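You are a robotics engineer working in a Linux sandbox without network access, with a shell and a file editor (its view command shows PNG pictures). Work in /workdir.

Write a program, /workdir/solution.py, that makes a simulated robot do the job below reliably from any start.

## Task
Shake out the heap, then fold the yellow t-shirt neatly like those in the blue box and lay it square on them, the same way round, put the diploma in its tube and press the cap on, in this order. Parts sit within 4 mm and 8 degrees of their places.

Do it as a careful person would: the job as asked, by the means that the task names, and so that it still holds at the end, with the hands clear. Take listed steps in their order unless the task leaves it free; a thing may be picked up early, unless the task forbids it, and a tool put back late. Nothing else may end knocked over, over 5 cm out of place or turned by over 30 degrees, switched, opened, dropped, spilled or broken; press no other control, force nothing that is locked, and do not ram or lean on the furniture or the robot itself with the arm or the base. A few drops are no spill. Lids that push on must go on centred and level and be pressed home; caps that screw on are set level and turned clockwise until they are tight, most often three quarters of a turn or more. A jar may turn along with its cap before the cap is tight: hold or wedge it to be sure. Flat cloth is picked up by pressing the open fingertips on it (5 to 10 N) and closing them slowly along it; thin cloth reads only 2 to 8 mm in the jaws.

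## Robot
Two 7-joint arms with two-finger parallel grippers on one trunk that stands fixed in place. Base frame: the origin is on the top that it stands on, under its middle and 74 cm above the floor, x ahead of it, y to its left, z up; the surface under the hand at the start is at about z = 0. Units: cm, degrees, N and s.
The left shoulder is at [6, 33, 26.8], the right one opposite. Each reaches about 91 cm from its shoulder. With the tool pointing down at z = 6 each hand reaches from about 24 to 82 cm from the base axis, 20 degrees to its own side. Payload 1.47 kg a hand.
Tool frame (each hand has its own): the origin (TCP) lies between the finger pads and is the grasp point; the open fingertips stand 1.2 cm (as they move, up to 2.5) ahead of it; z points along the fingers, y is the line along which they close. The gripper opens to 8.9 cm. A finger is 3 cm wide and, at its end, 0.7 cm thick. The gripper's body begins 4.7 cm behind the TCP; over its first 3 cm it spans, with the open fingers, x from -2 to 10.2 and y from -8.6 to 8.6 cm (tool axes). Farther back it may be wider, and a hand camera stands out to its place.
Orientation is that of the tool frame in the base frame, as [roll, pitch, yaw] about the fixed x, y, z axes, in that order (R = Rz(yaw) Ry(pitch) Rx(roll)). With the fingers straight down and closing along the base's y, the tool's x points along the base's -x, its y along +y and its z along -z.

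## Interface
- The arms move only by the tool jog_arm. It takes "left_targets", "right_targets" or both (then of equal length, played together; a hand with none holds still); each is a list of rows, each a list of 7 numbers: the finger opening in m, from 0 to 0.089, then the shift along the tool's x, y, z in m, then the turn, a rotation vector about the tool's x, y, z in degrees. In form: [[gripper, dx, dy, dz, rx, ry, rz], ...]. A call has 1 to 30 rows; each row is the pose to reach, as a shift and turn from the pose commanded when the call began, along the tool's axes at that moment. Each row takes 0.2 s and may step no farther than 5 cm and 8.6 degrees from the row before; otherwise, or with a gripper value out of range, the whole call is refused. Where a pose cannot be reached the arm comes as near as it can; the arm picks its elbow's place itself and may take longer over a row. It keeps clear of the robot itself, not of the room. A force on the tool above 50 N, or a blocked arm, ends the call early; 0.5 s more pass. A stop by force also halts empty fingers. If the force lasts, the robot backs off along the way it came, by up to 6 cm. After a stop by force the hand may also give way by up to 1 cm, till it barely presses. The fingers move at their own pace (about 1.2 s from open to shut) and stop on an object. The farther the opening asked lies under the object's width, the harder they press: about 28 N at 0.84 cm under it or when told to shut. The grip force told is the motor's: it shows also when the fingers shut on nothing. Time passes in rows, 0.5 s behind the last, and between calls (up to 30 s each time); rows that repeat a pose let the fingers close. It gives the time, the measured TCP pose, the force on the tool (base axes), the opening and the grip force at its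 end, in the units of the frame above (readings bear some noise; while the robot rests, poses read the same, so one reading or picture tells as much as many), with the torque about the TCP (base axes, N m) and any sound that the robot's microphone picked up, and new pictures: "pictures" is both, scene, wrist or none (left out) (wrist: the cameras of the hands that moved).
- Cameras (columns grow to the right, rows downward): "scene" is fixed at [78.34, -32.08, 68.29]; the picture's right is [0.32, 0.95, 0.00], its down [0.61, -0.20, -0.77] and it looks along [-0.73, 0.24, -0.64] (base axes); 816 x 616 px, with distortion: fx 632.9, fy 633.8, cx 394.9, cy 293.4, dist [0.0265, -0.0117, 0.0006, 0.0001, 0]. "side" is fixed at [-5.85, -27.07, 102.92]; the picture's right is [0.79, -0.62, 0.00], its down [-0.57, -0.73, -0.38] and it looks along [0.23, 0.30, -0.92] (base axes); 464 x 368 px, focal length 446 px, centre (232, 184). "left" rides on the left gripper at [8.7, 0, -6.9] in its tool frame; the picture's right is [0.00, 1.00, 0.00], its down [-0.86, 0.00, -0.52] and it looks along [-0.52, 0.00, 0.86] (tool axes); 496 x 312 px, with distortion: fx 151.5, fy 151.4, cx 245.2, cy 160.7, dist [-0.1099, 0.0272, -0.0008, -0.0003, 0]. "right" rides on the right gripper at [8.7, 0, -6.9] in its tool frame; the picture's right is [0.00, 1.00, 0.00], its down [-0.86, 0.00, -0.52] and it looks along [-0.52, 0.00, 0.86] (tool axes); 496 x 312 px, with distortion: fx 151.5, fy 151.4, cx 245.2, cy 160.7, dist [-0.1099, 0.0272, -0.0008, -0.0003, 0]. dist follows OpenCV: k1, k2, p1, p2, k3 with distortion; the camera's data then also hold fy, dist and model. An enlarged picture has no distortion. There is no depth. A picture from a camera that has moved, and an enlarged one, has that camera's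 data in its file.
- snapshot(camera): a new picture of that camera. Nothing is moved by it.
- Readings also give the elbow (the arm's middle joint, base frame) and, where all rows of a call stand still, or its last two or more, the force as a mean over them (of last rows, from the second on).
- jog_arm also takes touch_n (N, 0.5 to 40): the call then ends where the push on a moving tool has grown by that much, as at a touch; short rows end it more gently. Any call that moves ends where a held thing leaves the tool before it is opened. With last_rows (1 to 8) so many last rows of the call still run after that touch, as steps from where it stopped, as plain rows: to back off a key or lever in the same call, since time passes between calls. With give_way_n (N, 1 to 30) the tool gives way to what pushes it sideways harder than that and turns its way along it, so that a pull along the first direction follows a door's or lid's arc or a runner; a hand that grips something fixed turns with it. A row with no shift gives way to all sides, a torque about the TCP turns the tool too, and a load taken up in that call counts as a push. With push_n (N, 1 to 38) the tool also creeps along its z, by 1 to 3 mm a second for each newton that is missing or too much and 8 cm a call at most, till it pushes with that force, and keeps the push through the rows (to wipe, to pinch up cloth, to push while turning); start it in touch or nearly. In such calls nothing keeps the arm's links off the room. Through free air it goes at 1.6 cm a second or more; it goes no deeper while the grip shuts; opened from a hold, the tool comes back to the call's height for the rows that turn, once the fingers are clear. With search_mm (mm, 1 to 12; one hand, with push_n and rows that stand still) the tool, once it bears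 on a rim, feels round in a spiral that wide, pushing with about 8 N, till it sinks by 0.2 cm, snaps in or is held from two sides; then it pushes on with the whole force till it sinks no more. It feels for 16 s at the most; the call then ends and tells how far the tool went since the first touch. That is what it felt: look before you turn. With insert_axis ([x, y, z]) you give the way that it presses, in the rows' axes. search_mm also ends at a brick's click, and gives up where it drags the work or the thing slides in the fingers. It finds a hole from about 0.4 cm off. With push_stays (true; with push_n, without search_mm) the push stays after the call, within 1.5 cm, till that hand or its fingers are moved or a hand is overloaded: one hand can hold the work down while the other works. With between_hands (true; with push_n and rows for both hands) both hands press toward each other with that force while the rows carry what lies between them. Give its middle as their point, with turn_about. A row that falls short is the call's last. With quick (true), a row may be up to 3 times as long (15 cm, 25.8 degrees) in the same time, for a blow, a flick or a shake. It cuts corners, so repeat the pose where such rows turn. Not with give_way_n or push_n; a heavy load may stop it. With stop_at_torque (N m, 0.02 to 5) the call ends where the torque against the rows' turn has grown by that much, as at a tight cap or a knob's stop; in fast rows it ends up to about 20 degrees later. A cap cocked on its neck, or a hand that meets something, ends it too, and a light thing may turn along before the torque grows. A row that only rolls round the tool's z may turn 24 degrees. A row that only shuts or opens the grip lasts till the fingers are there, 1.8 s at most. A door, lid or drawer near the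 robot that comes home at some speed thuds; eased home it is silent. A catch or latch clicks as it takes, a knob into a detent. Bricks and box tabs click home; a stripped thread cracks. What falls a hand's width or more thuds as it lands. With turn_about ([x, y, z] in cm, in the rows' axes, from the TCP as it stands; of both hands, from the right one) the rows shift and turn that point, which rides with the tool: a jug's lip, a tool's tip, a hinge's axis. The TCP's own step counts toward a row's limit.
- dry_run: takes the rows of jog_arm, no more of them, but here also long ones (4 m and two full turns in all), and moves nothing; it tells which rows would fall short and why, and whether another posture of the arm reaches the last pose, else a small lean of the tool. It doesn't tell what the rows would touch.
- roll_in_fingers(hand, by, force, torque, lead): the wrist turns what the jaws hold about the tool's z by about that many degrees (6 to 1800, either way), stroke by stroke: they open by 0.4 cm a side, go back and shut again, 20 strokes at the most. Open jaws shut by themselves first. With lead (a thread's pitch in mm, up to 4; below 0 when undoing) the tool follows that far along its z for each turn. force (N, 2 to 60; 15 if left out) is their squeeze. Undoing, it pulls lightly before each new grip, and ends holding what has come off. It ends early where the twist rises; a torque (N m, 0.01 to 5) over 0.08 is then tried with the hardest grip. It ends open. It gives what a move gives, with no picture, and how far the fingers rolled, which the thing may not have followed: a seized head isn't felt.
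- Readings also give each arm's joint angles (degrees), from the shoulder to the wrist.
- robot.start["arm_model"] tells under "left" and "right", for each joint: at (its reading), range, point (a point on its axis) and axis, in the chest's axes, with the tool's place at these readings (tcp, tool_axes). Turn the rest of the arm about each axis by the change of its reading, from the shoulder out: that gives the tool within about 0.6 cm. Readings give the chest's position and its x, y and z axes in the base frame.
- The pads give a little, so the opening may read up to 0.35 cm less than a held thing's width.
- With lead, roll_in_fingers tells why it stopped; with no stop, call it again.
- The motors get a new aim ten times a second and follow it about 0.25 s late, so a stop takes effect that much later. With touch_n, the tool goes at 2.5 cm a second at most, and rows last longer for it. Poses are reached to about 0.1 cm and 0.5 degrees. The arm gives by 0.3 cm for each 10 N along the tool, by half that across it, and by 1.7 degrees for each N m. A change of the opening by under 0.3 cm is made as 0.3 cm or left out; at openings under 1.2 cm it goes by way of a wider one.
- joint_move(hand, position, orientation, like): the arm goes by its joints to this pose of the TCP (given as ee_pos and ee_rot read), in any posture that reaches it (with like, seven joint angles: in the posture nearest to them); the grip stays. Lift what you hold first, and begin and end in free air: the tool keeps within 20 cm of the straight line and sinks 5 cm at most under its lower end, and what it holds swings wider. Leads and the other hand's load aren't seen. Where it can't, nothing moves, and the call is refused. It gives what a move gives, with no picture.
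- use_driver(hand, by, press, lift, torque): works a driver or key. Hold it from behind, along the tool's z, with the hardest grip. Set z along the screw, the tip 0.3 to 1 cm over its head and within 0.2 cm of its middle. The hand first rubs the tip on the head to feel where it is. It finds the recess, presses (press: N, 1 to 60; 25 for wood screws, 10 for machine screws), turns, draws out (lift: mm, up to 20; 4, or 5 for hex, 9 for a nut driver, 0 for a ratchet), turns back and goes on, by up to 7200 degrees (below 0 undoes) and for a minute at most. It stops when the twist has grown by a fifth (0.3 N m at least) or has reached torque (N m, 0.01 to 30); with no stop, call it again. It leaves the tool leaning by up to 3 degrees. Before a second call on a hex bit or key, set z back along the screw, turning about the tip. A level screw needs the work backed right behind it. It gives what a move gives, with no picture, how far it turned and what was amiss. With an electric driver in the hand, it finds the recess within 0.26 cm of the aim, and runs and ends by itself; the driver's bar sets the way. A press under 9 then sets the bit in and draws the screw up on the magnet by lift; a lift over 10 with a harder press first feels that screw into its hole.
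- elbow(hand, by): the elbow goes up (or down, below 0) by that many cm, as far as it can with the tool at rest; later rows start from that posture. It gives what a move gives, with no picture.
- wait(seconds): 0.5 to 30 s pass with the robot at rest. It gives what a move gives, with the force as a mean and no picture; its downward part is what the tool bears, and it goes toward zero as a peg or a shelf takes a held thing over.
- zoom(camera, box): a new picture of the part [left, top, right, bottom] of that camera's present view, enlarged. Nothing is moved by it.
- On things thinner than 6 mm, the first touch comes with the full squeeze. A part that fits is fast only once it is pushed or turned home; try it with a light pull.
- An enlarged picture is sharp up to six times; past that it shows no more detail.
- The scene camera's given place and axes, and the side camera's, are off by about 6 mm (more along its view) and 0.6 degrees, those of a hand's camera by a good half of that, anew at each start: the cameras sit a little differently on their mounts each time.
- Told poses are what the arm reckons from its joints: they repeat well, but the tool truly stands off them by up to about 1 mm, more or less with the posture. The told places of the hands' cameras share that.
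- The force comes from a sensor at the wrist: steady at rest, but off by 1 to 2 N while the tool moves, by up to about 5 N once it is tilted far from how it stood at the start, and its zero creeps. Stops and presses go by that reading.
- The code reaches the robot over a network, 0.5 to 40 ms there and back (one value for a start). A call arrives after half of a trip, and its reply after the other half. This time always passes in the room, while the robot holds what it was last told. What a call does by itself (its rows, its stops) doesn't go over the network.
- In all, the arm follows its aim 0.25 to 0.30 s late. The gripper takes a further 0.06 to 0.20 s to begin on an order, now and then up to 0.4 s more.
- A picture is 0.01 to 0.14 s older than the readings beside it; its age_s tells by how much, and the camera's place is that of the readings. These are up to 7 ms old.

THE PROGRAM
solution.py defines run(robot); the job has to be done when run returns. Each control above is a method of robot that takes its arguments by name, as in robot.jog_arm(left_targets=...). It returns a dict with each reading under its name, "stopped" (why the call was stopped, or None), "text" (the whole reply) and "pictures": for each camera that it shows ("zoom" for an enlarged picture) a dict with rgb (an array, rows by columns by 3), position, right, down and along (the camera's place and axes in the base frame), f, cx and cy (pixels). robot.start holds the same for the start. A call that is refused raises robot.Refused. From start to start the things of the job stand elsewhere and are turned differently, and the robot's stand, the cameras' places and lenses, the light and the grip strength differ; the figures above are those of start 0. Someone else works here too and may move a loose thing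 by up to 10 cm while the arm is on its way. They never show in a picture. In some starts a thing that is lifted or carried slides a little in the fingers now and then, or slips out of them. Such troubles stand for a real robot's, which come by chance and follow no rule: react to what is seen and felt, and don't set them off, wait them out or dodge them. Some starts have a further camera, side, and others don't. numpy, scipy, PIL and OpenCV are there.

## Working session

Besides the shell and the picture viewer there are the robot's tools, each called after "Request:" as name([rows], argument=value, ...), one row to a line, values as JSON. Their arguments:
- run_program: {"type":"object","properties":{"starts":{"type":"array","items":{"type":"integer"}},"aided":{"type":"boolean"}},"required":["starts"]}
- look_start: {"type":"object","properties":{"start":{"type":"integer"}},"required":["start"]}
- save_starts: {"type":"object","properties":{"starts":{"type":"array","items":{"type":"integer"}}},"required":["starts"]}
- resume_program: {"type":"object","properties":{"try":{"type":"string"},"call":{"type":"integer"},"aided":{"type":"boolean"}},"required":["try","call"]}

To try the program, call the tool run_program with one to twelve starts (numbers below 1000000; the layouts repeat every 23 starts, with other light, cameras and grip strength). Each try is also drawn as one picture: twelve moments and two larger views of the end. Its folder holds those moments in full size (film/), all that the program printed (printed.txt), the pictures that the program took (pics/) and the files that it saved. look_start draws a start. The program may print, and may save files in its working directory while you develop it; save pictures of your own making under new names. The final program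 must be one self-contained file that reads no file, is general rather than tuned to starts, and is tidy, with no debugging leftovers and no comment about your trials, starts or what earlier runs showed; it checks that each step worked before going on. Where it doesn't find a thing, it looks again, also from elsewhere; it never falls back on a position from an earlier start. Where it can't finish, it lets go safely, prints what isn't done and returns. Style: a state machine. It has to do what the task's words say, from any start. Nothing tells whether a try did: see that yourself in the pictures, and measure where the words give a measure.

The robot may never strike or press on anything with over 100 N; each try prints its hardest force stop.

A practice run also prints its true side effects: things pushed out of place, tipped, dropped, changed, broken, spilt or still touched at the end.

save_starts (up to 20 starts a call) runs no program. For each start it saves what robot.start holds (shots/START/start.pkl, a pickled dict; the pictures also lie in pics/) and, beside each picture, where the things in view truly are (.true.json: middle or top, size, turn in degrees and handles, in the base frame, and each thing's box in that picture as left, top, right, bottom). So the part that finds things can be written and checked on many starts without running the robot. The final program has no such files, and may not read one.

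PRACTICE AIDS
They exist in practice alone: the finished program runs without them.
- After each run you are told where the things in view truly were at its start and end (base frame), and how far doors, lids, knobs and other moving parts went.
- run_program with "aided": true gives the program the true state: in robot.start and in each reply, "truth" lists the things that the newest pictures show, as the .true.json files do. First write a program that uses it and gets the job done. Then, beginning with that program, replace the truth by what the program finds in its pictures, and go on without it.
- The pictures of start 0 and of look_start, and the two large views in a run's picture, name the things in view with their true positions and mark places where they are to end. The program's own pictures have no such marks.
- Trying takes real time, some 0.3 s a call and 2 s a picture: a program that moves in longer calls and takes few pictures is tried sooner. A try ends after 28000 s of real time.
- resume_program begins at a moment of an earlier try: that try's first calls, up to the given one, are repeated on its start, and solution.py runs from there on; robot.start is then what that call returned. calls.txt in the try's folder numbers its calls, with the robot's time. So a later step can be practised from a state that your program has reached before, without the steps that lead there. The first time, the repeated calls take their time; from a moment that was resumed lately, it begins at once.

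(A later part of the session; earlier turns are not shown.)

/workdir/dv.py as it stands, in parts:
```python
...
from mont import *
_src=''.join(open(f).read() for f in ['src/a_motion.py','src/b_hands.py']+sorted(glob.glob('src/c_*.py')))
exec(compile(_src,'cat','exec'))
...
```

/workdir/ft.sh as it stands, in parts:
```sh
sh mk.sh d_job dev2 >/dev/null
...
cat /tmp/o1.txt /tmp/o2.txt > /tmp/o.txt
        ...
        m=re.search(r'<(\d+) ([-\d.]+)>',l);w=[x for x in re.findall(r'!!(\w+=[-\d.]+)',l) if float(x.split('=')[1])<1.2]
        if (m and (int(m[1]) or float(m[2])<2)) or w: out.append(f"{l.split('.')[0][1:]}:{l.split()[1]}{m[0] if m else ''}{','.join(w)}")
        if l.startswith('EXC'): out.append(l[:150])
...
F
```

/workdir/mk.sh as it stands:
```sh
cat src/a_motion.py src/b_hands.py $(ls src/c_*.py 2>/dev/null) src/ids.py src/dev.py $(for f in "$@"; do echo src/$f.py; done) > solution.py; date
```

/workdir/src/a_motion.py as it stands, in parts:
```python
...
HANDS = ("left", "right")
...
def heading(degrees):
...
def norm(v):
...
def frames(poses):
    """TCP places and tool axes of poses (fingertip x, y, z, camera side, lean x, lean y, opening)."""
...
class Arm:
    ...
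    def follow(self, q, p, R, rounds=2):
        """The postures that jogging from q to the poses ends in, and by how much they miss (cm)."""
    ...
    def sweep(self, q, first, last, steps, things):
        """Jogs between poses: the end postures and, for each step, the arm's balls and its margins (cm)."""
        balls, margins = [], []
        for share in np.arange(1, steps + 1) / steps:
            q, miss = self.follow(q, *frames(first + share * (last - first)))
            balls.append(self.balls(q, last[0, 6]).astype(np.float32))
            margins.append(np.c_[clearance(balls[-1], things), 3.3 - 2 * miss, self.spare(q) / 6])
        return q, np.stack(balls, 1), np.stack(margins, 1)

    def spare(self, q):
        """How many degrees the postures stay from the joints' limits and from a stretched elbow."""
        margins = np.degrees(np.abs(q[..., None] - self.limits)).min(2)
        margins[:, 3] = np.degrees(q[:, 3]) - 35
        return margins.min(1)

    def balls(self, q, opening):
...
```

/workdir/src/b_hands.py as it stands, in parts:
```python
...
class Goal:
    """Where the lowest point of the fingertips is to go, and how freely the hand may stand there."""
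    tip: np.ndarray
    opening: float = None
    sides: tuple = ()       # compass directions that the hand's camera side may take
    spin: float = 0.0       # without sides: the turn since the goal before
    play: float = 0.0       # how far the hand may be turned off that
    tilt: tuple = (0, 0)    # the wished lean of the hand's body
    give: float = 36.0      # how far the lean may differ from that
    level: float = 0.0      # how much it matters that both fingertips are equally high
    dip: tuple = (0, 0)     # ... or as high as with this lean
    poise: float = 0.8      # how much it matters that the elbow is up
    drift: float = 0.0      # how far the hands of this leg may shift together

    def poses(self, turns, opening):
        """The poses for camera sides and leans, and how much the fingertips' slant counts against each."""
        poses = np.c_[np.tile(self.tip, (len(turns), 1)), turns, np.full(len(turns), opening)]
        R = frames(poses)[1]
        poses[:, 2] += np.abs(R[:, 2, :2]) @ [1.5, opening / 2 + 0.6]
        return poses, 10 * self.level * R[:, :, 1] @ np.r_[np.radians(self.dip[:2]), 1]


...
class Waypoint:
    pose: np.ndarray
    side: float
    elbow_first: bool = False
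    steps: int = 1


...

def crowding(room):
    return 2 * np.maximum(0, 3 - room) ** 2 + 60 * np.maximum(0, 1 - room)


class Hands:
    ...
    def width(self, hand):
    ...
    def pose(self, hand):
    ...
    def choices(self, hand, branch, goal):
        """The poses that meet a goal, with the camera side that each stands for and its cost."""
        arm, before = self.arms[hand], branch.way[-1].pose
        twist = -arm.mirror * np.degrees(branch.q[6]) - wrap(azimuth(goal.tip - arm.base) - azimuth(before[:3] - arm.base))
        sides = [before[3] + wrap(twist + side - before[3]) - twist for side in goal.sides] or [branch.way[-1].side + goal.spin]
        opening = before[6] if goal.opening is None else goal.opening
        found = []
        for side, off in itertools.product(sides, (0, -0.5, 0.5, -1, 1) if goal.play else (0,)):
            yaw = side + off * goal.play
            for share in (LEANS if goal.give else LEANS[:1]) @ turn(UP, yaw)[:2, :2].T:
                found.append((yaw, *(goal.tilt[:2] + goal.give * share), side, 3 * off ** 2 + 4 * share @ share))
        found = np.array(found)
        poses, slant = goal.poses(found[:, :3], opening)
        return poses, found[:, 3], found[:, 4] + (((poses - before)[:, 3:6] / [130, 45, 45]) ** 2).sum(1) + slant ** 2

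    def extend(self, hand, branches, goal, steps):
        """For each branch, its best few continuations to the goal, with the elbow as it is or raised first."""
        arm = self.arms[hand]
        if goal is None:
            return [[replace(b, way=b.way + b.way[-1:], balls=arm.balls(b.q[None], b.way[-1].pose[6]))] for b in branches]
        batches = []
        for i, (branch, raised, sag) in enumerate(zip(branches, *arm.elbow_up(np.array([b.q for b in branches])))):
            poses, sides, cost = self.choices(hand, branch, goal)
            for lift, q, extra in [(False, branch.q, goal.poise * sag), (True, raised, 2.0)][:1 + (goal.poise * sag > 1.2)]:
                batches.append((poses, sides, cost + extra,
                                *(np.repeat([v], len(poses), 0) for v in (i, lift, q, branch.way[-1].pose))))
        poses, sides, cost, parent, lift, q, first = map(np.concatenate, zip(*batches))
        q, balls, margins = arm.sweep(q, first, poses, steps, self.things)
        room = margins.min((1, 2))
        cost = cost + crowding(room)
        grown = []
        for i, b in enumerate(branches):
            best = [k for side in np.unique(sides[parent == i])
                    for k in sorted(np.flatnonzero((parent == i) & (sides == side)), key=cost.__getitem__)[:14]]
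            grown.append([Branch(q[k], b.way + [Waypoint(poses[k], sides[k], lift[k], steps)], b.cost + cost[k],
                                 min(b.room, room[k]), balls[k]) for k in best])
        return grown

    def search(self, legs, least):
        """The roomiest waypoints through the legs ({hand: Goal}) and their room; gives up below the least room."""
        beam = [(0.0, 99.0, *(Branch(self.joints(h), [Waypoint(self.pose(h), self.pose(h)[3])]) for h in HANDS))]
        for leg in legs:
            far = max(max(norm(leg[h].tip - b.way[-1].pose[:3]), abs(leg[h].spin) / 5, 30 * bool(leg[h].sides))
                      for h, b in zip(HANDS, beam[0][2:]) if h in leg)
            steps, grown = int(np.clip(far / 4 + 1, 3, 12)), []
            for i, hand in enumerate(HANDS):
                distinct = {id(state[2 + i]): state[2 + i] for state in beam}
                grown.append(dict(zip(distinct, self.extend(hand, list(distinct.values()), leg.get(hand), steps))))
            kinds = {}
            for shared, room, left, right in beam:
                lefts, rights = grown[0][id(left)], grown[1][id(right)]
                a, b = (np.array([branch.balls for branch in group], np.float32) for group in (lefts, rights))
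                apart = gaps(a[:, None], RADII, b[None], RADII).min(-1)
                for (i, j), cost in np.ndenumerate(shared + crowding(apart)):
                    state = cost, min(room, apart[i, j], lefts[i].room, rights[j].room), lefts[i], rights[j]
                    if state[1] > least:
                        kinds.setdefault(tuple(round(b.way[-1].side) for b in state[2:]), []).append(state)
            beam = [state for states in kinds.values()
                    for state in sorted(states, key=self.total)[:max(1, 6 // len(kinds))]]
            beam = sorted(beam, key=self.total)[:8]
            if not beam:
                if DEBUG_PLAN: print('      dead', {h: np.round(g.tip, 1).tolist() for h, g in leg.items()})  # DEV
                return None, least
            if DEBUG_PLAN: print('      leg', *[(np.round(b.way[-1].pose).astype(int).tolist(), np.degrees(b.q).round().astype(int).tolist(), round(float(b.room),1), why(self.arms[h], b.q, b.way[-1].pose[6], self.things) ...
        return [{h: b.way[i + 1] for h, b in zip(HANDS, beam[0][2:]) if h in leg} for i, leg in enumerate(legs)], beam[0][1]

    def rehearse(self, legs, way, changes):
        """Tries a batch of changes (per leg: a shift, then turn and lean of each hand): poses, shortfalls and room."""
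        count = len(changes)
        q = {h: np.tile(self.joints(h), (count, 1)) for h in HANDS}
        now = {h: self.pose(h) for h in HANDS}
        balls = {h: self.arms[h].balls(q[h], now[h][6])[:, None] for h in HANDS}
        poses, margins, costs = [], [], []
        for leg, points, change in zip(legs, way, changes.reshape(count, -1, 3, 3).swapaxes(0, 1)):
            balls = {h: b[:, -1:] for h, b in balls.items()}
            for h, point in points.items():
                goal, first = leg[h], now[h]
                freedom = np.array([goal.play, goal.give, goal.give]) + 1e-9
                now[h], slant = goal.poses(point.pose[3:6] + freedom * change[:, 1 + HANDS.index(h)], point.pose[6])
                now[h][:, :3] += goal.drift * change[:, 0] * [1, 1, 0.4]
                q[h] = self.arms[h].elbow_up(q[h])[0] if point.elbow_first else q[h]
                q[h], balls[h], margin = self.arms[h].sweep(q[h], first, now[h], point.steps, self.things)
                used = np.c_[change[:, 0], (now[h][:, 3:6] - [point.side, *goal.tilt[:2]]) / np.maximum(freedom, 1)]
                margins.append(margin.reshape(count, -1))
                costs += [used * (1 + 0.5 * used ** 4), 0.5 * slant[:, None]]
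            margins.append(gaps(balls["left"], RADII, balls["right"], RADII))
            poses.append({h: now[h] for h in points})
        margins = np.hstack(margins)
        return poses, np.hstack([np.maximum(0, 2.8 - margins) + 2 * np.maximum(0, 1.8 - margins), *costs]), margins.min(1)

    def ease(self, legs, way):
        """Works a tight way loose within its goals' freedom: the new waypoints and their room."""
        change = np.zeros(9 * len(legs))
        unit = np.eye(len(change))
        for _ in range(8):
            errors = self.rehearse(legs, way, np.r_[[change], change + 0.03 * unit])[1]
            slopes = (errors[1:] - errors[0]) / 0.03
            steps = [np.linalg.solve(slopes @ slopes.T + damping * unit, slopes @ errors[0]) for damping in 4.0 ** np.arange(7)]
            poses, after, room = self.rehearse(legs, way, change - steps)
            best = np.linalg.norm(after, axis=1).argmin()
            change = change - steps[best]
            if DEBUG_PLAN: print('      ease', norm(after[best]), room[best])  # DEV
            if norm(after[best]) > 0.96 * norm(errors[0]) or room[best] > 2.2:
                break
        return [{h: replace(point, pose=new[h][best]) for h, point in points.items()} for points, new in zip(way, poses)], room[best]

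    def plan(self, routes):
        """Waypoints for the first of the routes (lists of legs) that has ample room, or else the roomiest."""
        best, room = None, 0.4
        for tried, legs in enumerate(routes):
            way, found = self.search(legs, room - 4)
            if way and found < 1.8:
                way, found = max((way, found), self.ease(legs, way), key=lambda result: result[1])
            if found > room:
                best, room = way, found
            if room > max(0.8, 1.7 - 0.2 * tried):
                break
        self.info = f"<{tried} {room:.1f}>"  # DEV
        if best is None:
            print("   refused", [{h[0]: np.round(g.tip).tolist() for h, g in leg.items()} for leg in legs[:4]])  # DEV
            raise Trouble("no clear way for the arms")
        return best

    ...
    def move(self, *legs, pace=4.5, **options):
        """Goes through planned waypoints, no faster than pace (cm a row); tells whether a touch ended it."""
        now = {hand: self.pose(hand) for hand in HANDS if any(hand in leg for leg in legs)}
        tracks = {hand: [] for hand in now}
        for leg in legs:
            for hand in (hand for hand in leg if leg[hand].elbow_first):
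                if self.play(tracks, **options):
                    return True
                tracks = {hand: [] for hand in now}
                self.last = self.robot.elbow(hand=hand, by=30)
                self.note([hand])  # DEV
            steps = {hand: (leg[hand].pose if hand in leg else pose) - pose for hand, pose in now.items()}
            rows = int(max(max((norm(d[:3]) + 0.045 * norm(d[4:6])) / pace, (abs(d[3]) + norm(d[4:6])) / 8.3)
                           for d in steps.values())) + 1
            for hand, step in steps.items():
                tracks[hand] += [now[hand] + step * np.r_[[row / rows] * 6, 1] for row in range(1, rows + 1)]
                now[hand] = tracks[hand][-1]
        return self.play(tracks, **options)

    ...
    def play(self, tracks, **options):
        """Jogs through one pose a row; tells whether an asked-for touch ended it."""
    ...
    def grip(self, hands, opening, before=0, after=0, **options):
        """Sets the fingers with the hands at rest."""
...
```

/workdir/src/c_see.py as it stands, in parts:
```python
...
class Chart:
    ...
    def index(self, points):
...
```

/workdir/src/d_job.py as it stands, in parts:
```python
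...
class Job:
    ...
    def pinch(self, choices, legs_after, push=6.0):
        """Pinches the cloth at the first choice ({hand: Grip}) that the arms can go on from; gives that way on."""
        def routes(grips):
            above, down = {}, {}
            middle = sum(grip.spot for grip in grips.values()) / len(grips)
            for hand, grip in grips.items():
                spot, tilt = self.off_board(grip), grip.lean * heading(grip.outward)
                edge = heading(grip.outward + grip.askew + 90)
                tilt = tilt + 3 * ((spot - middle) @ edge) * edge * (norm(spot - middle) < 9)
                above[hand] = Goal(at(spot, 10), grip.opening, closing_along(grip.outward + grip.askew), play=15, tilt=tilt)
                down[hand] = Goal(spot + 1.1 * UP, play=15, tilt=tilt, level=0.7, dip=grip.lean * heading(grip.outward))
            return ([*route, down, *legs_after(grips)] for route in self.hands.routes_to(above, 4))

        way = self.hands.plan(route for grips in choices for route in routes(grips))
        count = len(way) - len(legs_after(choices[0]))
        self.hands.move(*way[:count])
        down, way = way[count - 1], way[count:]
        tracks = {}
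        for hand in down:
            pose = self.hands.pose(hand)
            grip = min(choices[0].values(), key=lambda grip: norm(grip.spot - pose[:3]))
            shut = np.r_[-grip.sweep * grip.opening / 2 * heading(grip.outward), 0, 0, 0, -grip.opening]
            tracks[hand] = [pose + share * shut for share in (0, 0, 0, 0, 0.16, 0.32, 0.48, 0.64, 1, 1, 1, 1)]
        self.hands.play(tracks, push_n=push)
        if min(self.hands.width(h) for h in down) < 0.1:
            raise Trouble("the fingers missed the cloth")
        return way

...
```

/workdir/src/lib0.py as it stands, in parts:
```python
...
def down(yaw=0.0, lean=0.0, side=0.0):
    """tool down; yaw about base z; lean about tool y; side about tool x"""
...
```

```bash
cd /workdir && python - <<'F'
s=open('src/b_hands.py').read()
s=s.replace("    steps: int = 1\n","").replace("lift[k], steps)]","lift[k])]")
s=s.replace('''            balls = {h: b[:, -1:] for h, b in balls.items()}
''','''            balls = {h: b[:, -1:] for h, b in balls.items()}
            steps = row_count([point.pose - planned[h] for h, point in points.items()], 4, 14) + 1
            planned.update((h, point.pose) for h, point in points.items())
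''').replace("point.steps,","steps,").replace('''        balls = {h: self.arms[h].balls(q[h], now[h][6])[:, None] for h in HANDS}
        poses, margins, costs = [], [], []''','''        balls = {h: self.arms[h].balls(q[h], now[h][6])[:, None] for h in HANDS}
        planned, poses, margins, costs = dict(now), [], [], []''')
s=s.replace('''            rows = int(max(max((norm(d[:3]) + 0.045 * norm(d[4:6])) / pace, (abs(d[3]) + norm(d[4:6])) / 8.3)
                           for d in steps.values())) + 1
''','''            rows = row_count(steps.values(), pace, 8.3)
''')
s=s.replace("def crowding(",'''def row_count(changes, shift, angle):
    """How many rows some changes of pose take, at so many cm and degrees a row."""
    return 1 + int(max(max((norm(d[:3]) + 0.045 * norm(d[4:6])) / shift, (abs(d[3]) + norm(d[4:6])) / angle) for d in changes))


def crowding(''')
s=s.replace('''        unit = np.eye(len(change))
        for _ in range(8):
''','''        unit = np.eye(len(change))
        (poses, _, room), best = self.rehearse(legs, way, change[None]), 0
        for _ in range(8):
            if room[best] > 2:
                break
''').replace(" or room[best] > 2.2:",":")
s=s.replace('''            way, found = self.search(legs, room - 4)
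            if way and found < 1.8:
                way, found = max((way, found), self.ease(legs, way), key=lambda result: result[1])
''','''            way = self.search(legs, room - 4)
            way, found = self.ease(legs, way) if way else (None, 0)
''')
s=s.replace("                return None, least\n","                return None\n").replace("enumerate(legs)], beam[0][1]","enumerate(legs)]")
s=s.replace('"""The roomiest waypoints through the legs ({hand: Goal}) and their room; gives up below the least room."""','"""Rough waypoints through the legs ({hand: Goal} each), or None if all leave less than the least room."""')
open('src/b_hands.py','w').write(s)
s=open('src/d_job.py').read()
s=s.replace("above, down = {}, {}","above, down, shut = {}, {}, {}")
s=s.replace('''            return ([*route, down, *legs_after''','''                shut[hand] = replace(down[hand], opening=0,
                                     tip=down[hand].tip - grip.sweep * grip.opening / 2 * heading(grip.outward))
            return ([*route, down, shut, *legs_after''')
a=s.index("        self.hands.move(*way[:count])");b=s.index("        if min(self.hands.width(h) for h in down)")
s=s[:a]+'''        self.hands.move(*way[:count - 1])
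        down, shut, *way = way[count - 2:]
        self.hands.play({h: [self.hands.pose(h) + share * (shut[h].pose - down[h].pose)
                             for share in (0, 0, 0, 0, 0.16, 0.32, 0.48, 0.64, 1, 1, 1, 1)] for h in down}, push_n=push)
'''+s[b:]
s=s.replace("shut[hand] = replace(down[hand], opening=0,","shut[hand] = replace(down[hand], opening=0, steady=True,")
open('src/d_job.py','w').write(s)
s=open('src/b_hands.py').read()
s=s.replace("may shift together\n","may shift together\n    steady: bool = False    # the hand keeps the turn and lean that it has\n")
s=s.replace('''        found = np.array(found)
''','''        found = np.array([(*before[3:6], branch.way[-1].side, 0)] if goal.steady else found)
''')
s=s.replace('''                now[h], slant = goal.poses(point.pose[3:6] + freedom * change[:, 1 + HANDS.index(h)], point.pose[6])
''','''                turns = point.pose[3:6] + freedom * change[:, 1 + HANDS.index(h)]
                now[h], slant = goal.poses(np.broadcast_to(first[..., 3:6], turns.shape) if goal.steady else turns, point.pose[6])
''')
open('src/b_hands.py','w').write(s)
F
sed -i 's/<1.2\]/<1.0]/; s/float(m\[2\])<2)/float(m[2])<1.7)/' ft.sh; sh ft.sh
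```

```text
0 192.6|36 el 13 105:pinch<1 1.6> 126:pinch<1 2.0> 150:look<1 2.1>
1f 223.7|102 el 12 115:pinch<1 2.4> 179:look<1 2.4> 186:pinch<1 2.0>
2 178.9|133 el 9 138:look<1 2.7>
4f 218.3|167 el 15 172:look<1 2.7>
5 190.4|197 el 10 144:look<1 2.6>
6f 234.1|264 el 15 187:look<1 2.5> 194:pinch<1 2.1>
7 184.3|29 el 10 142:look<1 2.5>
9 181.9|57 el 10 134:look<1 2.7>
12 185.1|96 el 9 144:look<1 2.6>
13f 230.3|175 el 12 111:pinch<1 2.0> 184:look<1 2.2> 185:pinch<1 2.0>
15 137.2|193 el 9 134:laymissl=-0.7,left=-3.1 137:laymissl=-5.6,left=-5.4,arms=0.8 EXC Trouble('no clear way for the arms') [('stack', 1138), ('see_shirt', 877), ('look', 871), ('plan', 429)]
16 181.7|267 el 8 132:look<1 2.1> 139:pinch<1 2.0>
```

```bash
cd /workdir && sed -n '/--- 15/,/--- 16/p' /tmp/o.txt | tail -13 | cut -c1-250
```

```text
[118.6|188] look l:[44.0,22.0,28.0] [30,0,0] F[46,-18,-26,121,-8,76,54] w2.50 r:[24.0,-10.0,40.2] [90,0,-15] F[56,-44,-8,124,4,88,-40] w8.90   
   edges [6.6, 6.6, 6.6, 6.6, 6.7] [11.3, 11.3, 11.3, 11.1, 11.1] fit 3.04 [-1.1  0.6 73.7]
   SHOW strip 17.9x38.9 687 down
[123.1|193] pinch l:[23.5,-5.1,16.6] [-121,-4,10] F[90,-16,-24,142,-8,42,-50] w5.00 r:[24.6,-18.0,21.1] [24,11,-21] F[32,-50,-14,157,13,74,-5] w5.00 <0 1.9>  !!arms=2.0
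[126.4|193] pinch l:[13.3,-18.6,1.3] [-189,-1,2] F[99,26,-17,119,11,34,-114] w5.00 r:[24.8,-21.9,1.6] [-16,17,-5] F[27,-13,-7,166,14,42,25] w5.00   !!arms=1.9
[129.3|193] pinch l:[14.0,-16.2,1.2] [-189,-1,2] F[99,23,-17,125,11,31,-115] w0.30 r:[25.5,-19.5,1.6] [-16,17,-5] F[30,-10,-5,163,17,41,27] w0.30   
[134.8|193] lay l:[21.6,8.9,3.1] [-196,-1,32] F[102,-18,-93,178,-70,-14,-118] w0.30 r:[32.8,5.6,3.0] [-16,18,27] F[36,44,25,87,-15,85,82] w0.30   !!missl=-0.7 !!left=-3.1
[135.5|193] lay l:[21.6,8.9,3.1] [-196,-1,32] F[102,-18,-93,178,-70,-14,-118] w2.50 r:[32.8,5.6,3.0] [-16,18,27] F[36,44,25,87,-15,85,82] w2.50   !!left=1.3
[137.2|193] lay l:[28.5,16.0,9.5] [-191,-7,32] F[60,-71,-75,178,-59,41,-142] w2.50 MISS7.2 r:[33.9,9.4,7.7] [-16,18,27] F[40,48,25,72,-15,96,82] w2.50   !!missl=-5.6 !!left=-5.4 !!arms=0.8
   refused [{'l': [28.0, 16.0, 13.0], 'r': [34.0, 9.0, 13.0]}, {'r': [26.0, -5.0, 23.0], 'l': [26.0, 29.0, 21.0]}, {'r': [21.0, 0.0, 31.0], 'l': [44.0, 22.0, 28.0]}]
EXC Trouble('no clear way for the arms') [('stack', 1138), ('see_shirt', 877), ('look', 871), ('plan', 429)]
Trouble('no clear way for the arms')
--- 16
```

```bash
cd /workdir && python - <<'F'
s=open('src/a_motion.py').read()
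s=s.replace('''        balls, margins = [], []
        for share in np.arange(1, steps + 1) / steps:
            q, miss = self.follow(q, *frames(first + share * (last - first)))
''','''        balls, margins = [], []
        stride = np.linalg.norm((last - first) * [4, 4, 4, 0.4, 1.7, 1.7, 0], axis=1) / steps + 3
        for share in np.arange(1, steps + 1) / steps:
            before, (q, miss) = q, self.follow(q, *frames(first + share * (last - first)))
            swing = np.degrees(np.abs(q - before)[:, :4].max(1)) / stride
''').replace("3.3 - 2 * miss, self.spare(q) / 6]","3.3 - 3 * miss, 4.5 - 2 * swing, self.spare(q) / 6]")
s=s.replace("margins[:, 3] = np.degrees(q[:, 3]) - 35","margins[:, 3] = np.minimum(np.degrees(q[:, 3]) - 35, margins[:, 3] + 7)")
open('src/a_motion.py','w').write(s)
F
sh ft.sh
```

```text
0 195.2|36 el 11 155:look<1 2.2>
1f 215.9|82 el 15 176:look<1 2.1>
2 174.0|118 el 7 133:look<1 2.3>
4f 211.9|174 el 11 166:look<1 2.8>
5 192.5|198 el 10
6f 230.4|246 el 14 139:pinch<1 1.7> 177:look<1 2.4> 181:pinch<1 2.0>
7 183.3|34 el 9 141:look<1 2.3>
9 180.4|81 el 9
12 183.6|118 el 8 144:look<1 2.6>
13f 224.1|172 el 16 140:pinch<1 2.4> 183:look<1 2.2>
15 178.6|196 el 8 139:look<1 2.1>
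16 174.7|224 el 7 129:look<1 2.6>
```

Request:
run_program(starts=[0,1,2,4,5,6,7,9,12,13,15,16], aided=true)

```text
start 0: the program ran to its end; ended at 262 s after 116 calls; force stops 0; side effects: none; picture: runs/013_start0/film.png
truly, at the start (base frame, cm): yellow t-shirt middle [17.8, -11.0, 3.2], its own corners (two of the hem, then the upper outer ends) [[9.9, -11.5, 0.2], [17.1, -10.6, 0.1], [22.7, -20.8, 0.1], [12.3, -3.3, 0.1]], the middle of its top edge [26.2, -13.2, 0.5], 20% lying open; rolled diploma middle [41.0, -18.4, 8.0], turned 0.0 degrees; gold tube cap middle [41.0, -26.9, 1.6], turned 0.0 degrees; blue diploma tube middle [41.0, -9.9, 8.5], turned 0.0 degrees; diploma board middle [41.0, -17.9, 2.3], turned 0.0 degrees
truly, at the end (base frame, cm): yellow t-shirt middle [-17.9, -11.8, 5.0], its own corners (two of the hem, then the upper outer ends) [[-4.5, -21.0, 0.2], [-4.3, -10.9, 0.2], [-29.1, -5.7, 5.1], [-23.5, -5.0, 5.2]], the middle of its top edge [-30.4, -2.6, 7.5], 33% lying open; rolled diploma middle [41.0, -18.4, 8.0], turned 0.0 degrees; gold tube cap middle [41.0, -26.9, 1.6], turned 0.0 degrees; tea towel middle [34.2, 29.2, 2.6], its own corners [[36.4, 26.7, 0.2], [31.9, 42.9, 0.0], [39.7, 35.1, 1.0], [39.0, 15.2, 0.1]], 17% lying open; folded yellow t-shirt middle [-23.7, -10.8, 3.5], turned 26.0 degrees; folded yellow t-shirt middle [-23.7, -10.3, 1.4], turned 25.0 degrees; blue shirt box middle [-24.0, -10.6, 1.8], turned 26.0 degrees; blue diploma tube middle [41.0, -9.9, 8.5], turned 0.0 degrees

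start 1: the program ran to its end; ended at 137 s after 62 calls; force stops 0; side effects: leavers tee is still touched; picture: runs/013_start1/film.png
truly, at the start (base frame, cm): yellow t-shirt middle [17.2, -12.8, 3.2], its own corners (two of the hem, then the upper outer ends) [[25.1, -12.4, 0.2], [17.9, -13.3, 0.1], [12.2, -3.0, 0.1], [22.7, -20.5, 0.1]], the middle of its top edge [8.8, -10.6, 0.5], 20% lying open; rolled diploma middle [41.0, -18.4, 8.0], turned 0.0 degrees; gold tube cap middle [41.0, -26.9, 1.6], turned 0.0 degrees; blue diploma tube middle [41.0, -9.9, 8.5], turned 0.0 degrees; diploma board middle [41.0, -17.9, 2.3], turned 0.0 degrees
truly, at the end (base frame, cm): yellow t-shirt middle [19.4, -5.2, 0.7], its own corners (two of the hem, then the upper outer ends) [[15.6, -22.9, 1.2], [4.7, -15.8, 0.2], [10.7, 8.7, 1.7], [41.3, -3.6, 1.0]], the middle of its top edge [25.0, 14.0, 0.5], 68% lying open; rolled diploma middle [41.0, -18.4, 8.0], turned 0.0 degrees; gold tube cap middle [41.0, -26.9, 1.6], turned 0.0 degrees; folded yellow t-shirt middle [-23.8, -12.5, 3.5], turned 23.0 degrees; folded yellow t-shirt middle [-24.0, -11.9, 1.4], turned 22.0 degrees; blue shirt box middle [-24.1, -12.2, 1.8], turned 23.0 degrees; tea towel middle [34.2, 29.2, 2.6], its own corners [[36.4, 26.7, 0.2], [31.9, 42.9, 0.0], [39.6, 35.1, 1.1], [39.0, 15.2, 0.1]], 17% lying open; blue diploma tube middle [41.0, -9.9, 8.5], turned 0.0 degrees; diploma board middle [41.0, -17.9, 2.3], turned 0.0 degrees
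Trouble("stopped in row 1 (right hand): the arm was blocked (arm near the robot's body); the commanded pose is now the measured one")

start 2: the program ran to its end; ended at 253 s after 118 calls; force stops 0; side effects: none; picture: runs/013_start2/film.png
truly, at the start (base frame, cm): yellow t-shirt middle [17.2, -12.8, 3.2], its own corners (two of the hem, then the upper outer ends) [[25.1, -12.4, 0.2], [17.9, -13.3, 0.1], [12.2, -3.0, 0.1], [22.7, -20.5, 0.1]], the middle of its top edge [8.8, -10.6, 0.5], 20% lying open; rolled diploma middle [41.0, -18.4, 8.0], turned 0.0 degrees; gold tube cap middle [41.0, -26.9, 1.6], turned 0.0 degrees; blue diploma tube middle [41.0, -9.9, 8.5], turned 0.0 degrees; diploma board middle [41.0, -17.9, 2.3], turned 0.0 degrees
truly, at the end (base frame, cm): yellow t-shirt middle [-25.2, -19.3, 6.3], its own corners (two of the hem, then the upper outer ends) [[-28.6, -12.8, 7.0], [-22.7, -12.7, 10.7], [-25.3, -18.1, 5.1], [-23.4, -16.0, 6.1]], the middle of its top edge [-23.9, -13.8, 8.4], 23% lying open; rolled diploma middle [41.0, -18.4, 8.0], turned 0.0 degrees; gold tube cap middle [41.0, -26.9, 1.6], turned 0.0 degrees; tea towel middle [34.2, 29.2, 2.6], its own corners [[36.4, 26.7, 0.2], [31.9, 42.9, 0.0], [39.7, 35.1, 1.0], [39.0, 15.1, 0.1]], 17% lying open; folded yellow t-shirt middle [-24.1, -17.3, 3.5], turned 21.0 degrees; folded yellow t-shirt middle [-24.5, -16.6, 1.4], turned 19.0 degrees; blue shirt box middle [-24.5, -17.0, 1.8], turned 20.0 degrees; blue diploma tube middle [41.0, -9.9, 8.5], turned 0.0 degrees
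Trouble('the pile of shirts is not in sight')

start 4: the program ran to its end; ended at 114 s after 50 calls; force stops 1, the hardest at 50 N; side effects: leavers board is still touched; picture: runs/013_start4/film.png
truly, at the start (base frame, cm): yellow t-shirt middle [17.8, -11.0, 3.2], its own corners (two of the hem, then the upper outer ends) [[9.9, -11.5, 0.2], [17.1, -10.6, 0.1], [22.7, -20.8, 0.1], [12.3, -3.3, 0.1]], the middle of its top edge [26.2, -13.2, 0.5], 20% lying open; rolled diploma middle [41.0, -18.4, 8.0], turned 0.0 degrees; gold tube cap middle [41.0, -26.9, 1.6], turned 0.0 degrees; blue diploma tube middle [41.0, -9.9, 8.5], turned 0.0 degrees; diploma board middle [41.0, -17.9, 2.3], turned 0.0 degrees
truly, at the end (base frame, cm): yellow t-shirt middle [22.2, -4.6, 0.6], its own corners (two of the hem, then the upper outer ends) [[32.5, -22.5, 0.2], [4.5, -17.0, 0.2], [6.8, 8.4, 0.1], [40.9, -2.3, 0.8]], the middle of its top edge [28.1, 13.9, 0.3], 86% lying open; rolled diploma middle [41.0, -18.4, 8.0], turned 0.0 degrees; gold tube cap middle [41.0, -26.9, 1.6], turned 0.0 degrees; blue diploma tube middle [41.0, -9.9, 8.5], turned 0.0 degrees; diploma board middle [41.0, -17.9, 2.3], turned 0.0 degrees; tea towel middle [34.2, 29.2, 2.6], its own corners [[36.4, 26.7, 0.2], [31.9, 42.9, 0.0], [39.6, 35.1, 1.2], [39.0, 15.2, 0.1]], 17% lying open
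Trouble('stopped in row 6 (left hand): the force on the tool passed its limit at 50 N (the readings are from after the stop); the commanded pose is no

start 5: the program ran to its end; ended at 330 s after 130 calls; force stops 0; side effects: none; picture: runs/013_start5/film.png
truly, at the start (base frame, cm): yellow t-shirt middle [17.8, -11.0, 3.2], its own corners (two of the hem, then the upper outer ends) [[9.9, -11.5, 0.2], [17.1, -10.6, 0.1], [22.7, -20.8, 0.1], [12.3, -3.3, 0.1]], the middle of its top edge [26.2, -13.2, 0.5], 20% lying open; rolled diploma middle [41.0, -18.4, 8.0], turned 0.0 degrees; gold tube cap middle [41.0, -26.9, 1.6], turned 0.0 degrees; blue diploma tube middle [41.0, -9.9, 8.5], turned 0.0 degrees; diploma board middle [41.0, -17.9, 2.3], turned 0.0 degrees
truly, at the end (base frame, cm): yellow t-shirt middle [-23.6, -20.6, 7.0], its own corners (two of the hem, then the upper outer ends) [[-26.8, -13.3, 5.6], [-20.7, -11.4, 9.0], [-28.5, -20.8, 7.0], [-22.1, -18.9, 7.3]], the middle of its top edge [-27.5, -12.3, 8.1], 20% lying open; rolled diploma middle [41.0, -18.4, 8.0], turned 0.0 degrees; gold tube cap middle [41.0, -26.9, 1.6], turned 0.0 degrees; folded yellow t-shirt middle [-23.9, -18.7, 3.5], turned 18.0 degrees; tea towel middle [34.2, 29.2, 2.6], its own corners [[36.4, 26.7, 0.2], [31.9, 42.9, 0.0], [39.6, 35.1, 1.2], [39.0, 15.2, 0.1]], 17% lying open; folded yellow t-shirt middle [-24.5, -18.0, 1.4], turned 17.0 degrees; blue shirt box middle [-24.2, -18.4, 1.8], turned 17.0 degrees; blue diploma tube middle [41.0, -9.9, 8.5], turned 0.0 degrees

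start 6: the program ran to its end; ended at 84 s after 32 calls; force stops 0; side effects: leavers tee is still touched; picture: runs/013_start6/film.png
truly, at the start (base frame, cm): yellow t-shirt middle [17.2, -12.8, 3.2], its own corners (two of the hem, then the upper outer ends) [[25.1, -12.4, 0.2], [17.9, -13.3, 0.1], [12.2, -3.0, 0.1], [22.7, -20.5, 0.1]], the middle of its top edge [8.8, -10.6, 0.5], 20% lying open; rolled diploma middle [41.0, -18.4, 8.0], turned 0.0 degrees; gold tube cap middle [41.0, -26.9, 1.6], turned 0.0 degrees; blue diploma tube middle [41.0, -9.9, 8.5], turned 0.0 degrees; diploma board middle [41.0, -17.9, 2.3], turned 0.0 degrees
truly, at the end (base frame, cm): yellow t-shirt middle [18.3, -5.9, 2.2], its own corners (two of the hem, then the upper outer ends) [[34.6, -22.2, 0.2], [32.1, 3.5, 10.1], [17.2, 17.0, 0.8], [9.2, -22.7, 1.4]], the middle of its top edge [15.1, -4.5, 0.2], 60% lying open; rolled diploma middle [41.0, -18.4, 8.0], turned 0.0 degrees; gold tube cap middle [41.0, -26.9, 1.6], turned 0.0 degrees; blue diploma tube middle [41.0, -9.9, 8.5], turned 0.0 degrees; diploma board middle [41.0, -17.9, 2.3], turned 0.0 degrees; tea towel middle [34.2, 29.2, 2.6], its own corners [[36.4, 26.7, 0.2], [31.9, 42.9, 0.0], [39.6, 35.1, 1.2], [39.0, 15.2, 0.1]], 17% lying open
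Trouble('stopped in row 3 (right hand): the held thing left the tool; the commanded pose is now the measured one')

start 7: the program ran to its end; ended at 173 s after 75 calls; force stops 0; side effects: none; picture: runs/013_start7/film.png
truly, at the start (base frame, cm): yellow t-shirt middle [17.8, -11.0, 3.2], its own corners (two of the hem, then the upper outer ends) [[9.9, -11.5, 0.2], [17.1, -10.6, 0.1], [22.7, -20.8, 0.1], [12.3, -3.3, 0.1]], the middle of its top edge [26.2, -13.2, 0.5], 20% lying open; rolled diploma middle [41.0, -18.4, 8.0], turned 0.0 degrees; gold tube cap middle [41.0, -26.9, 1.6], turned 0.0 degrees; blue diploma tube middle [41.0, -9.9, 8.5], turned 0.0 degrees; diploma board middle [41.0, -17.9, 2.3], turned 0.0 degrees
truly, at the end (base frame, cm): yellow t-shirt middle [19.9, -4.4, 1.0], its own corners (two of the hem, then the upper outer ends) [[21.3, -21.9, 2.3], [11.6, -24.1, 1.5], [24.2, 4.0, 1.6], [20.5, 4.2, 1.5]], the middle of its top edge [24.6, 14.5, 0.2], 39% lying open; rolled diploma middle [41.0, -18.4, 8.0], turned 0.0 degrees; gold tube cap middle [41.0, -26.9, 1.6], turned 0.0 degrees; diploma board middle [41.0, -17.9, 2.3], turned 0.0 degrees; blue diploma tube middle [41.0, -9.9, 8.5], turned 0.0 degrees; folded yellow t-shirt middle [-24.2, -15.0, 3.5], turned 3.0 degrees; folded yellow t-shirt middle [-24.6, -14.1, 1.4], turned 1.0 degrees; blue shirt box middle [-24.5, -14.7, 1.8], turned 2.0 degrees
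Trouble('the fingers missed the cloth')

start 9: the program ran to its end; ended at 146 s after 62 calls; force stops 0; side effects: leavers tee is still touched; picture: runs/013_start9/film.png
truly, at the start (base frame, cm): yellow t-shirt middle [17.2, -12.8, 3.2], its own corners (two of the hem, then the upper outer ends) [[25.1, -12.4, 0.2], [17.9, -13.3, 0.1], [12.2, -3.0, 0.1], [22.7, -20.5, 0.1]], the middle of its top edge [8.8, -10.6, 0.5], 20% lying open; rolled diploma middle [41.0, -18.4, 8.0], turned 0.0 degrees; gold tube cap middle [41.0, -26.9, 1.6], turned 0.0 degrees; blue diploma tube middle [41.0, -9.9, 8.5], turned 0.0 degrees; diploma board middle [41.0, -17.9, 2.3], turned 0.0 degrees; tea towel middle [34.2, 29.2, 2.6], its own corners [[36.4, 26.7, 0.2], [31.9, 42.9, 0.0], [39.6, 35.1, 1.2], [39.0, 15.2, 0.1]], 17% lying open
truly, at the end (base frame, cm): yellow t-shirt middle [16.0, -4.2, 0.9], its own corners (two of the hem, then the upper outer ends) [[15.9, -20.8, 2.8], [4.3, -16.7, 0.3], [5.1, 3.1, 0.5], [17.6, 6.5, 0.7]], the middle of its top edge [22.4, 14.4, 0.2], 55% lying open; rolled diploma middle [41.0, -18.4, 8.0], turned 0.0 degrees; gold tube cap middle [41.0, -26.9, 1.6], turned 0.0 degrees; folded yellow t-shirt middle [-22.9, -15.2, 3.5], turned -10.0 degrees; folded yellow t-shirt middle [-22.3, -14.5, 1.4], turned -11.0 degrees; blue shirt box middle [-23.1, -14.8, 1.8], turned -10.0 degrees; diploma board middle [41.0, -17.9, 2.3], turned 0.0 degrees; blue diploma tube middle [41.0, -9.9, 8.5], turned 0.0 degrees; tea towel middle [34.2, 29.2, 2.6], its own corners [[36.4, 26.7, 0.2], [31.9, 42.9, 0.0], [39.6, 35.1, 1.2], [39.0, 15.2, 0.1]], 17% lying open
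Trouble('the fingers missed the cloth')

start 12: the program ran to its end; ended at 157 s after 59 calls; force stops 0; side effects: leavers tee is still touched; picture: runs/013_start12/film.png
truly, at the start (base frame, cm): yellow t-shirt middle [17.2, -12.8, 3.2], its own corners (two of the hem, then the upper outer ends) [[25.1, -12.4, 0.2], [17.9, -13.3, 0.1], [12.2, -3.0, 0.1], [22.7, -20.5, 0.1]], the middle of its top edge [8.8, -10.6, 0.5], 20% lying open; rolled diploma middle [41.0, -18.4, 8.0], turned 0.0 degrees; gold tube cap middle [41.0, -26.9, 1.6], turned 0.0 degrees; blue diploma tube middle [41.0, -9.9, 8.5], turned 0.0 degrees; diploma board middle [41.0, -17.9, 2.3], turned 0.0 degrees
truly, at the end (base frame, cm): yellow t-shirt middle [15.7, -5.4, 0.9], its own corners (two of the hem, then the upper outer ends) [[16.8, -24.5, 2.0], [4.0, -17.9, 0.3], [-0.9, 6.3, 0.4], [17.0, 6.5, 1.8]], the middle of its top edge [20.6, 13.2, 0.4], 58% lying open; rolled diploma middle [41.0, -18.4, 8.0], turned 0.0 degrees; gold tube cap middle [41.0, -26.9, 1.6], turned 0.0 degrees; folded yellow t-shirt middle [-25.5, -17.9, 3.5], turned -15.0 degrees; folded yellow t-shirt middle [-25.2, -17.3, 1.4], turned -16.0 degrees; blue shirt box middle [-25.6, -17.5, 1.8], turned -16.0 degrees; diploma board middle [41.0, -17.9, 2.3], turned 0.0 degrees; blue diploma tube middle [41.0, -9.9, 8.5], turned 0.0 degrees; tea towel middle [34.2, 29.2, 2.6], its own corners [[36.4, 26.7, 0.2], [31.9, 42.9, 0.0], [39.6, 35.1, 1.2], [39.0, 15.2, 0.1]], 17% lying open
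Trouble('the fingers missed the cloth')

start 13: the program ran to its end; ended at 128 s after 61 calls; force stops 0; side effects: none; picture: runs/013_start13/film.png
truly, at the start (base frame, cm): yellow t-shirt middle [17.2, -12.8, 3.2], its own corners (two of the hem, then the upper outer ends) [[25.1, -12.4, 0.2], [17.9, -13.3, 0.1], [12.2, -3.0, 0.1], [22.7, -20.5, 0.1]], the middle of its top edge [8.8, -10.6, 0.5], 20% lying open; rolled diploma middle [41.0, -18.4, 8.0], turned 0.0 degrees; gold tube cap middle [41.0, -26.9, 1.6], turned 0.0 degrees; blue diploma tube middle [41.0, -9.9, 8.5], turned 0.0 degrees; diploma board middle [41.0, -17.9, 2.3], turned 0.0 degrees
truly, at the end (base frame, cm): yellow t-shirt middle [16.6, -5.0, 0.9], its own corners (two of the hem, then the upper outer ends) [[15.2, -24.9, 0.2], [3.1, -16.7, 0.5], [2.7, 2.6, 0.1], [20.4, 8.6, 1.6]], the middle of its top edge [22.3, 13.9, 0.2], 59% lying open; rolled diploma middle [41.0, -18.4, 8.0], turned 0.0 degrees; gold tube cap middle [41.0, -26.9, 1.6], turned 0.0 degrees; tea towel middle [34.2, 29.2, 2.6], its own corners [[36.4, 26.7, 0.2], [31.9, 42.9, 0.0], [39.6, 35.1, 1.2], [39.0, 15.2, 0.1]], 17% lying open; blue diploma tube middle [41.0, -9.9, 8.5], turned 0.0 degrees
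Trouble('no clear way for the arms')

start 15: the program ran to its end; ended at 221 s after 85 calls; force stops 0; side effects: none; picture: runs/013_start15/film.png
truly, at the start (base frame, cm): yellow t-shirt middle [17.8, -11.0, 3.2], its own corners (two of the hem, then the upper outer ends) [[9.9, -11.5, 0.2], [17.1, -10.6, 0.1], [22.7, -20.8, 0.1], [12.3, -3.3, 0.1]], the middle of its top edge [26.2, -13.2, 0.5], 20% lying open; rolled diploma middle [41.0, -18.4, 8.0], turned 0.0 degrees; gold tube cap middle [41.0, -26.9, 1.6], turned 0.0 degrees; blue diploma tube middle [41.0, -9.9, 8.5], turned 0.0 degrees; diploma board middle [41.0, -17.9, 2.3], turned 0.0 degrees
truly, at the end (base frame, cm): yellow t-shirt middle [20.7, -5.2, 0.7], its own corners (two of the hem, then the upper outer ends) [[32.5, -25.8, 0.2], [4.3, -18.4, 1.6], [6.6, 3.7, 0.6], [41.8, -0.3, 1.0]], the middle of its top edge [23.8, 13.8, 0.2], 76% lying open; rolled diploma middle [41.0, -18.4, 8.0], turned 0.0 degrees; gold tube cap middle [41.0, -26.9, 1.6], turned 0.0 degrees; tea towel middle [34.2, 29.2, 2.6], its own corners [[36.4, 26.7, 0.2], [31.9, 42.9, 0.0], [39.6, 35.1, 1.2], [39.0, 15.2, 0.1]], 17% lying open; blue diploma tube middle [41.0, -9.9, 8.5], turned 0.0 degrees
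Trouble('not flat')

start 16: the program ran to its end; ended at 156 s after 60 calls; force stops 0; side effects: leavers tee is still touched; picture: runs/013_start16/film.png
truly, at the start (base frame, cm): yellow t-shirt middle [17.2, -12.8, 3.2], its own corners (two of the hem, then the upper outer ends) [[25.1, -12.4, 0.2], [17.9, -13.3, 0.1], [12.2, -3.0, 0.1], [22.7, -20.5, 0.1]], the middle of its top edge [8.8, -10.6, 0.5], 20% lying open; rolled diploma middle [41.0, -18.4, 8.0], turned 0.0 degrees; gold tube cap middle [41.0, -26.9, 1.6], turned 0.0 degrees; blue diploma tube middle [41.0, -9.9, 8.5], turned 0.0 degrees; diploma board middle [41.0, -17.9, 2.3], turned 0.0 degrees
truly, at the end (base frame, cm): yellow t-shirt middle [18.4, -3.0, 0.8], its own corners (two of the hem, then the upper outer ends) [[16.2, -22.2, 1.3], [3.9, -17.9, 0.6], [3.5, 8.6, 0.1], [21.8, 9.4, 1.5]], the middle of its top edge [24.0, 15.9, 0.3], 62% lying open; rolled diploma middle [41.0, -18.4, 8.0], turned 0.0 degrees; gold tube cap middle [41.0, -26.9, 1.6], turned 0.0 degrees; folded yellow t-shirt middle [-24.7, -17.2, 3.5], turned -9.0 degrees; folded yellow t-shirt middle [-24.1, -16.5, 1.4], turned -10.0 degrees; blue shirt box middle [-24.9, -16.8, 1.8], turned -9.0 degrees; diploma board middle [41.0, -17.9, 2.3], turned 0.0 degrees; blue diploma tube middle [41.0, -9.9, 8.5], turned 0.0 degrees; tea towel middle [34.2, 29.2, 2.6], its own corners [[36.4, 26.7, 0.2], [31.9, 42.9, 0.0], [39.7, 35.1, 1.1], [39.0, 15.2, 0.1]], 17% lying open
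Trouble('the fingers missed the cloth')
```

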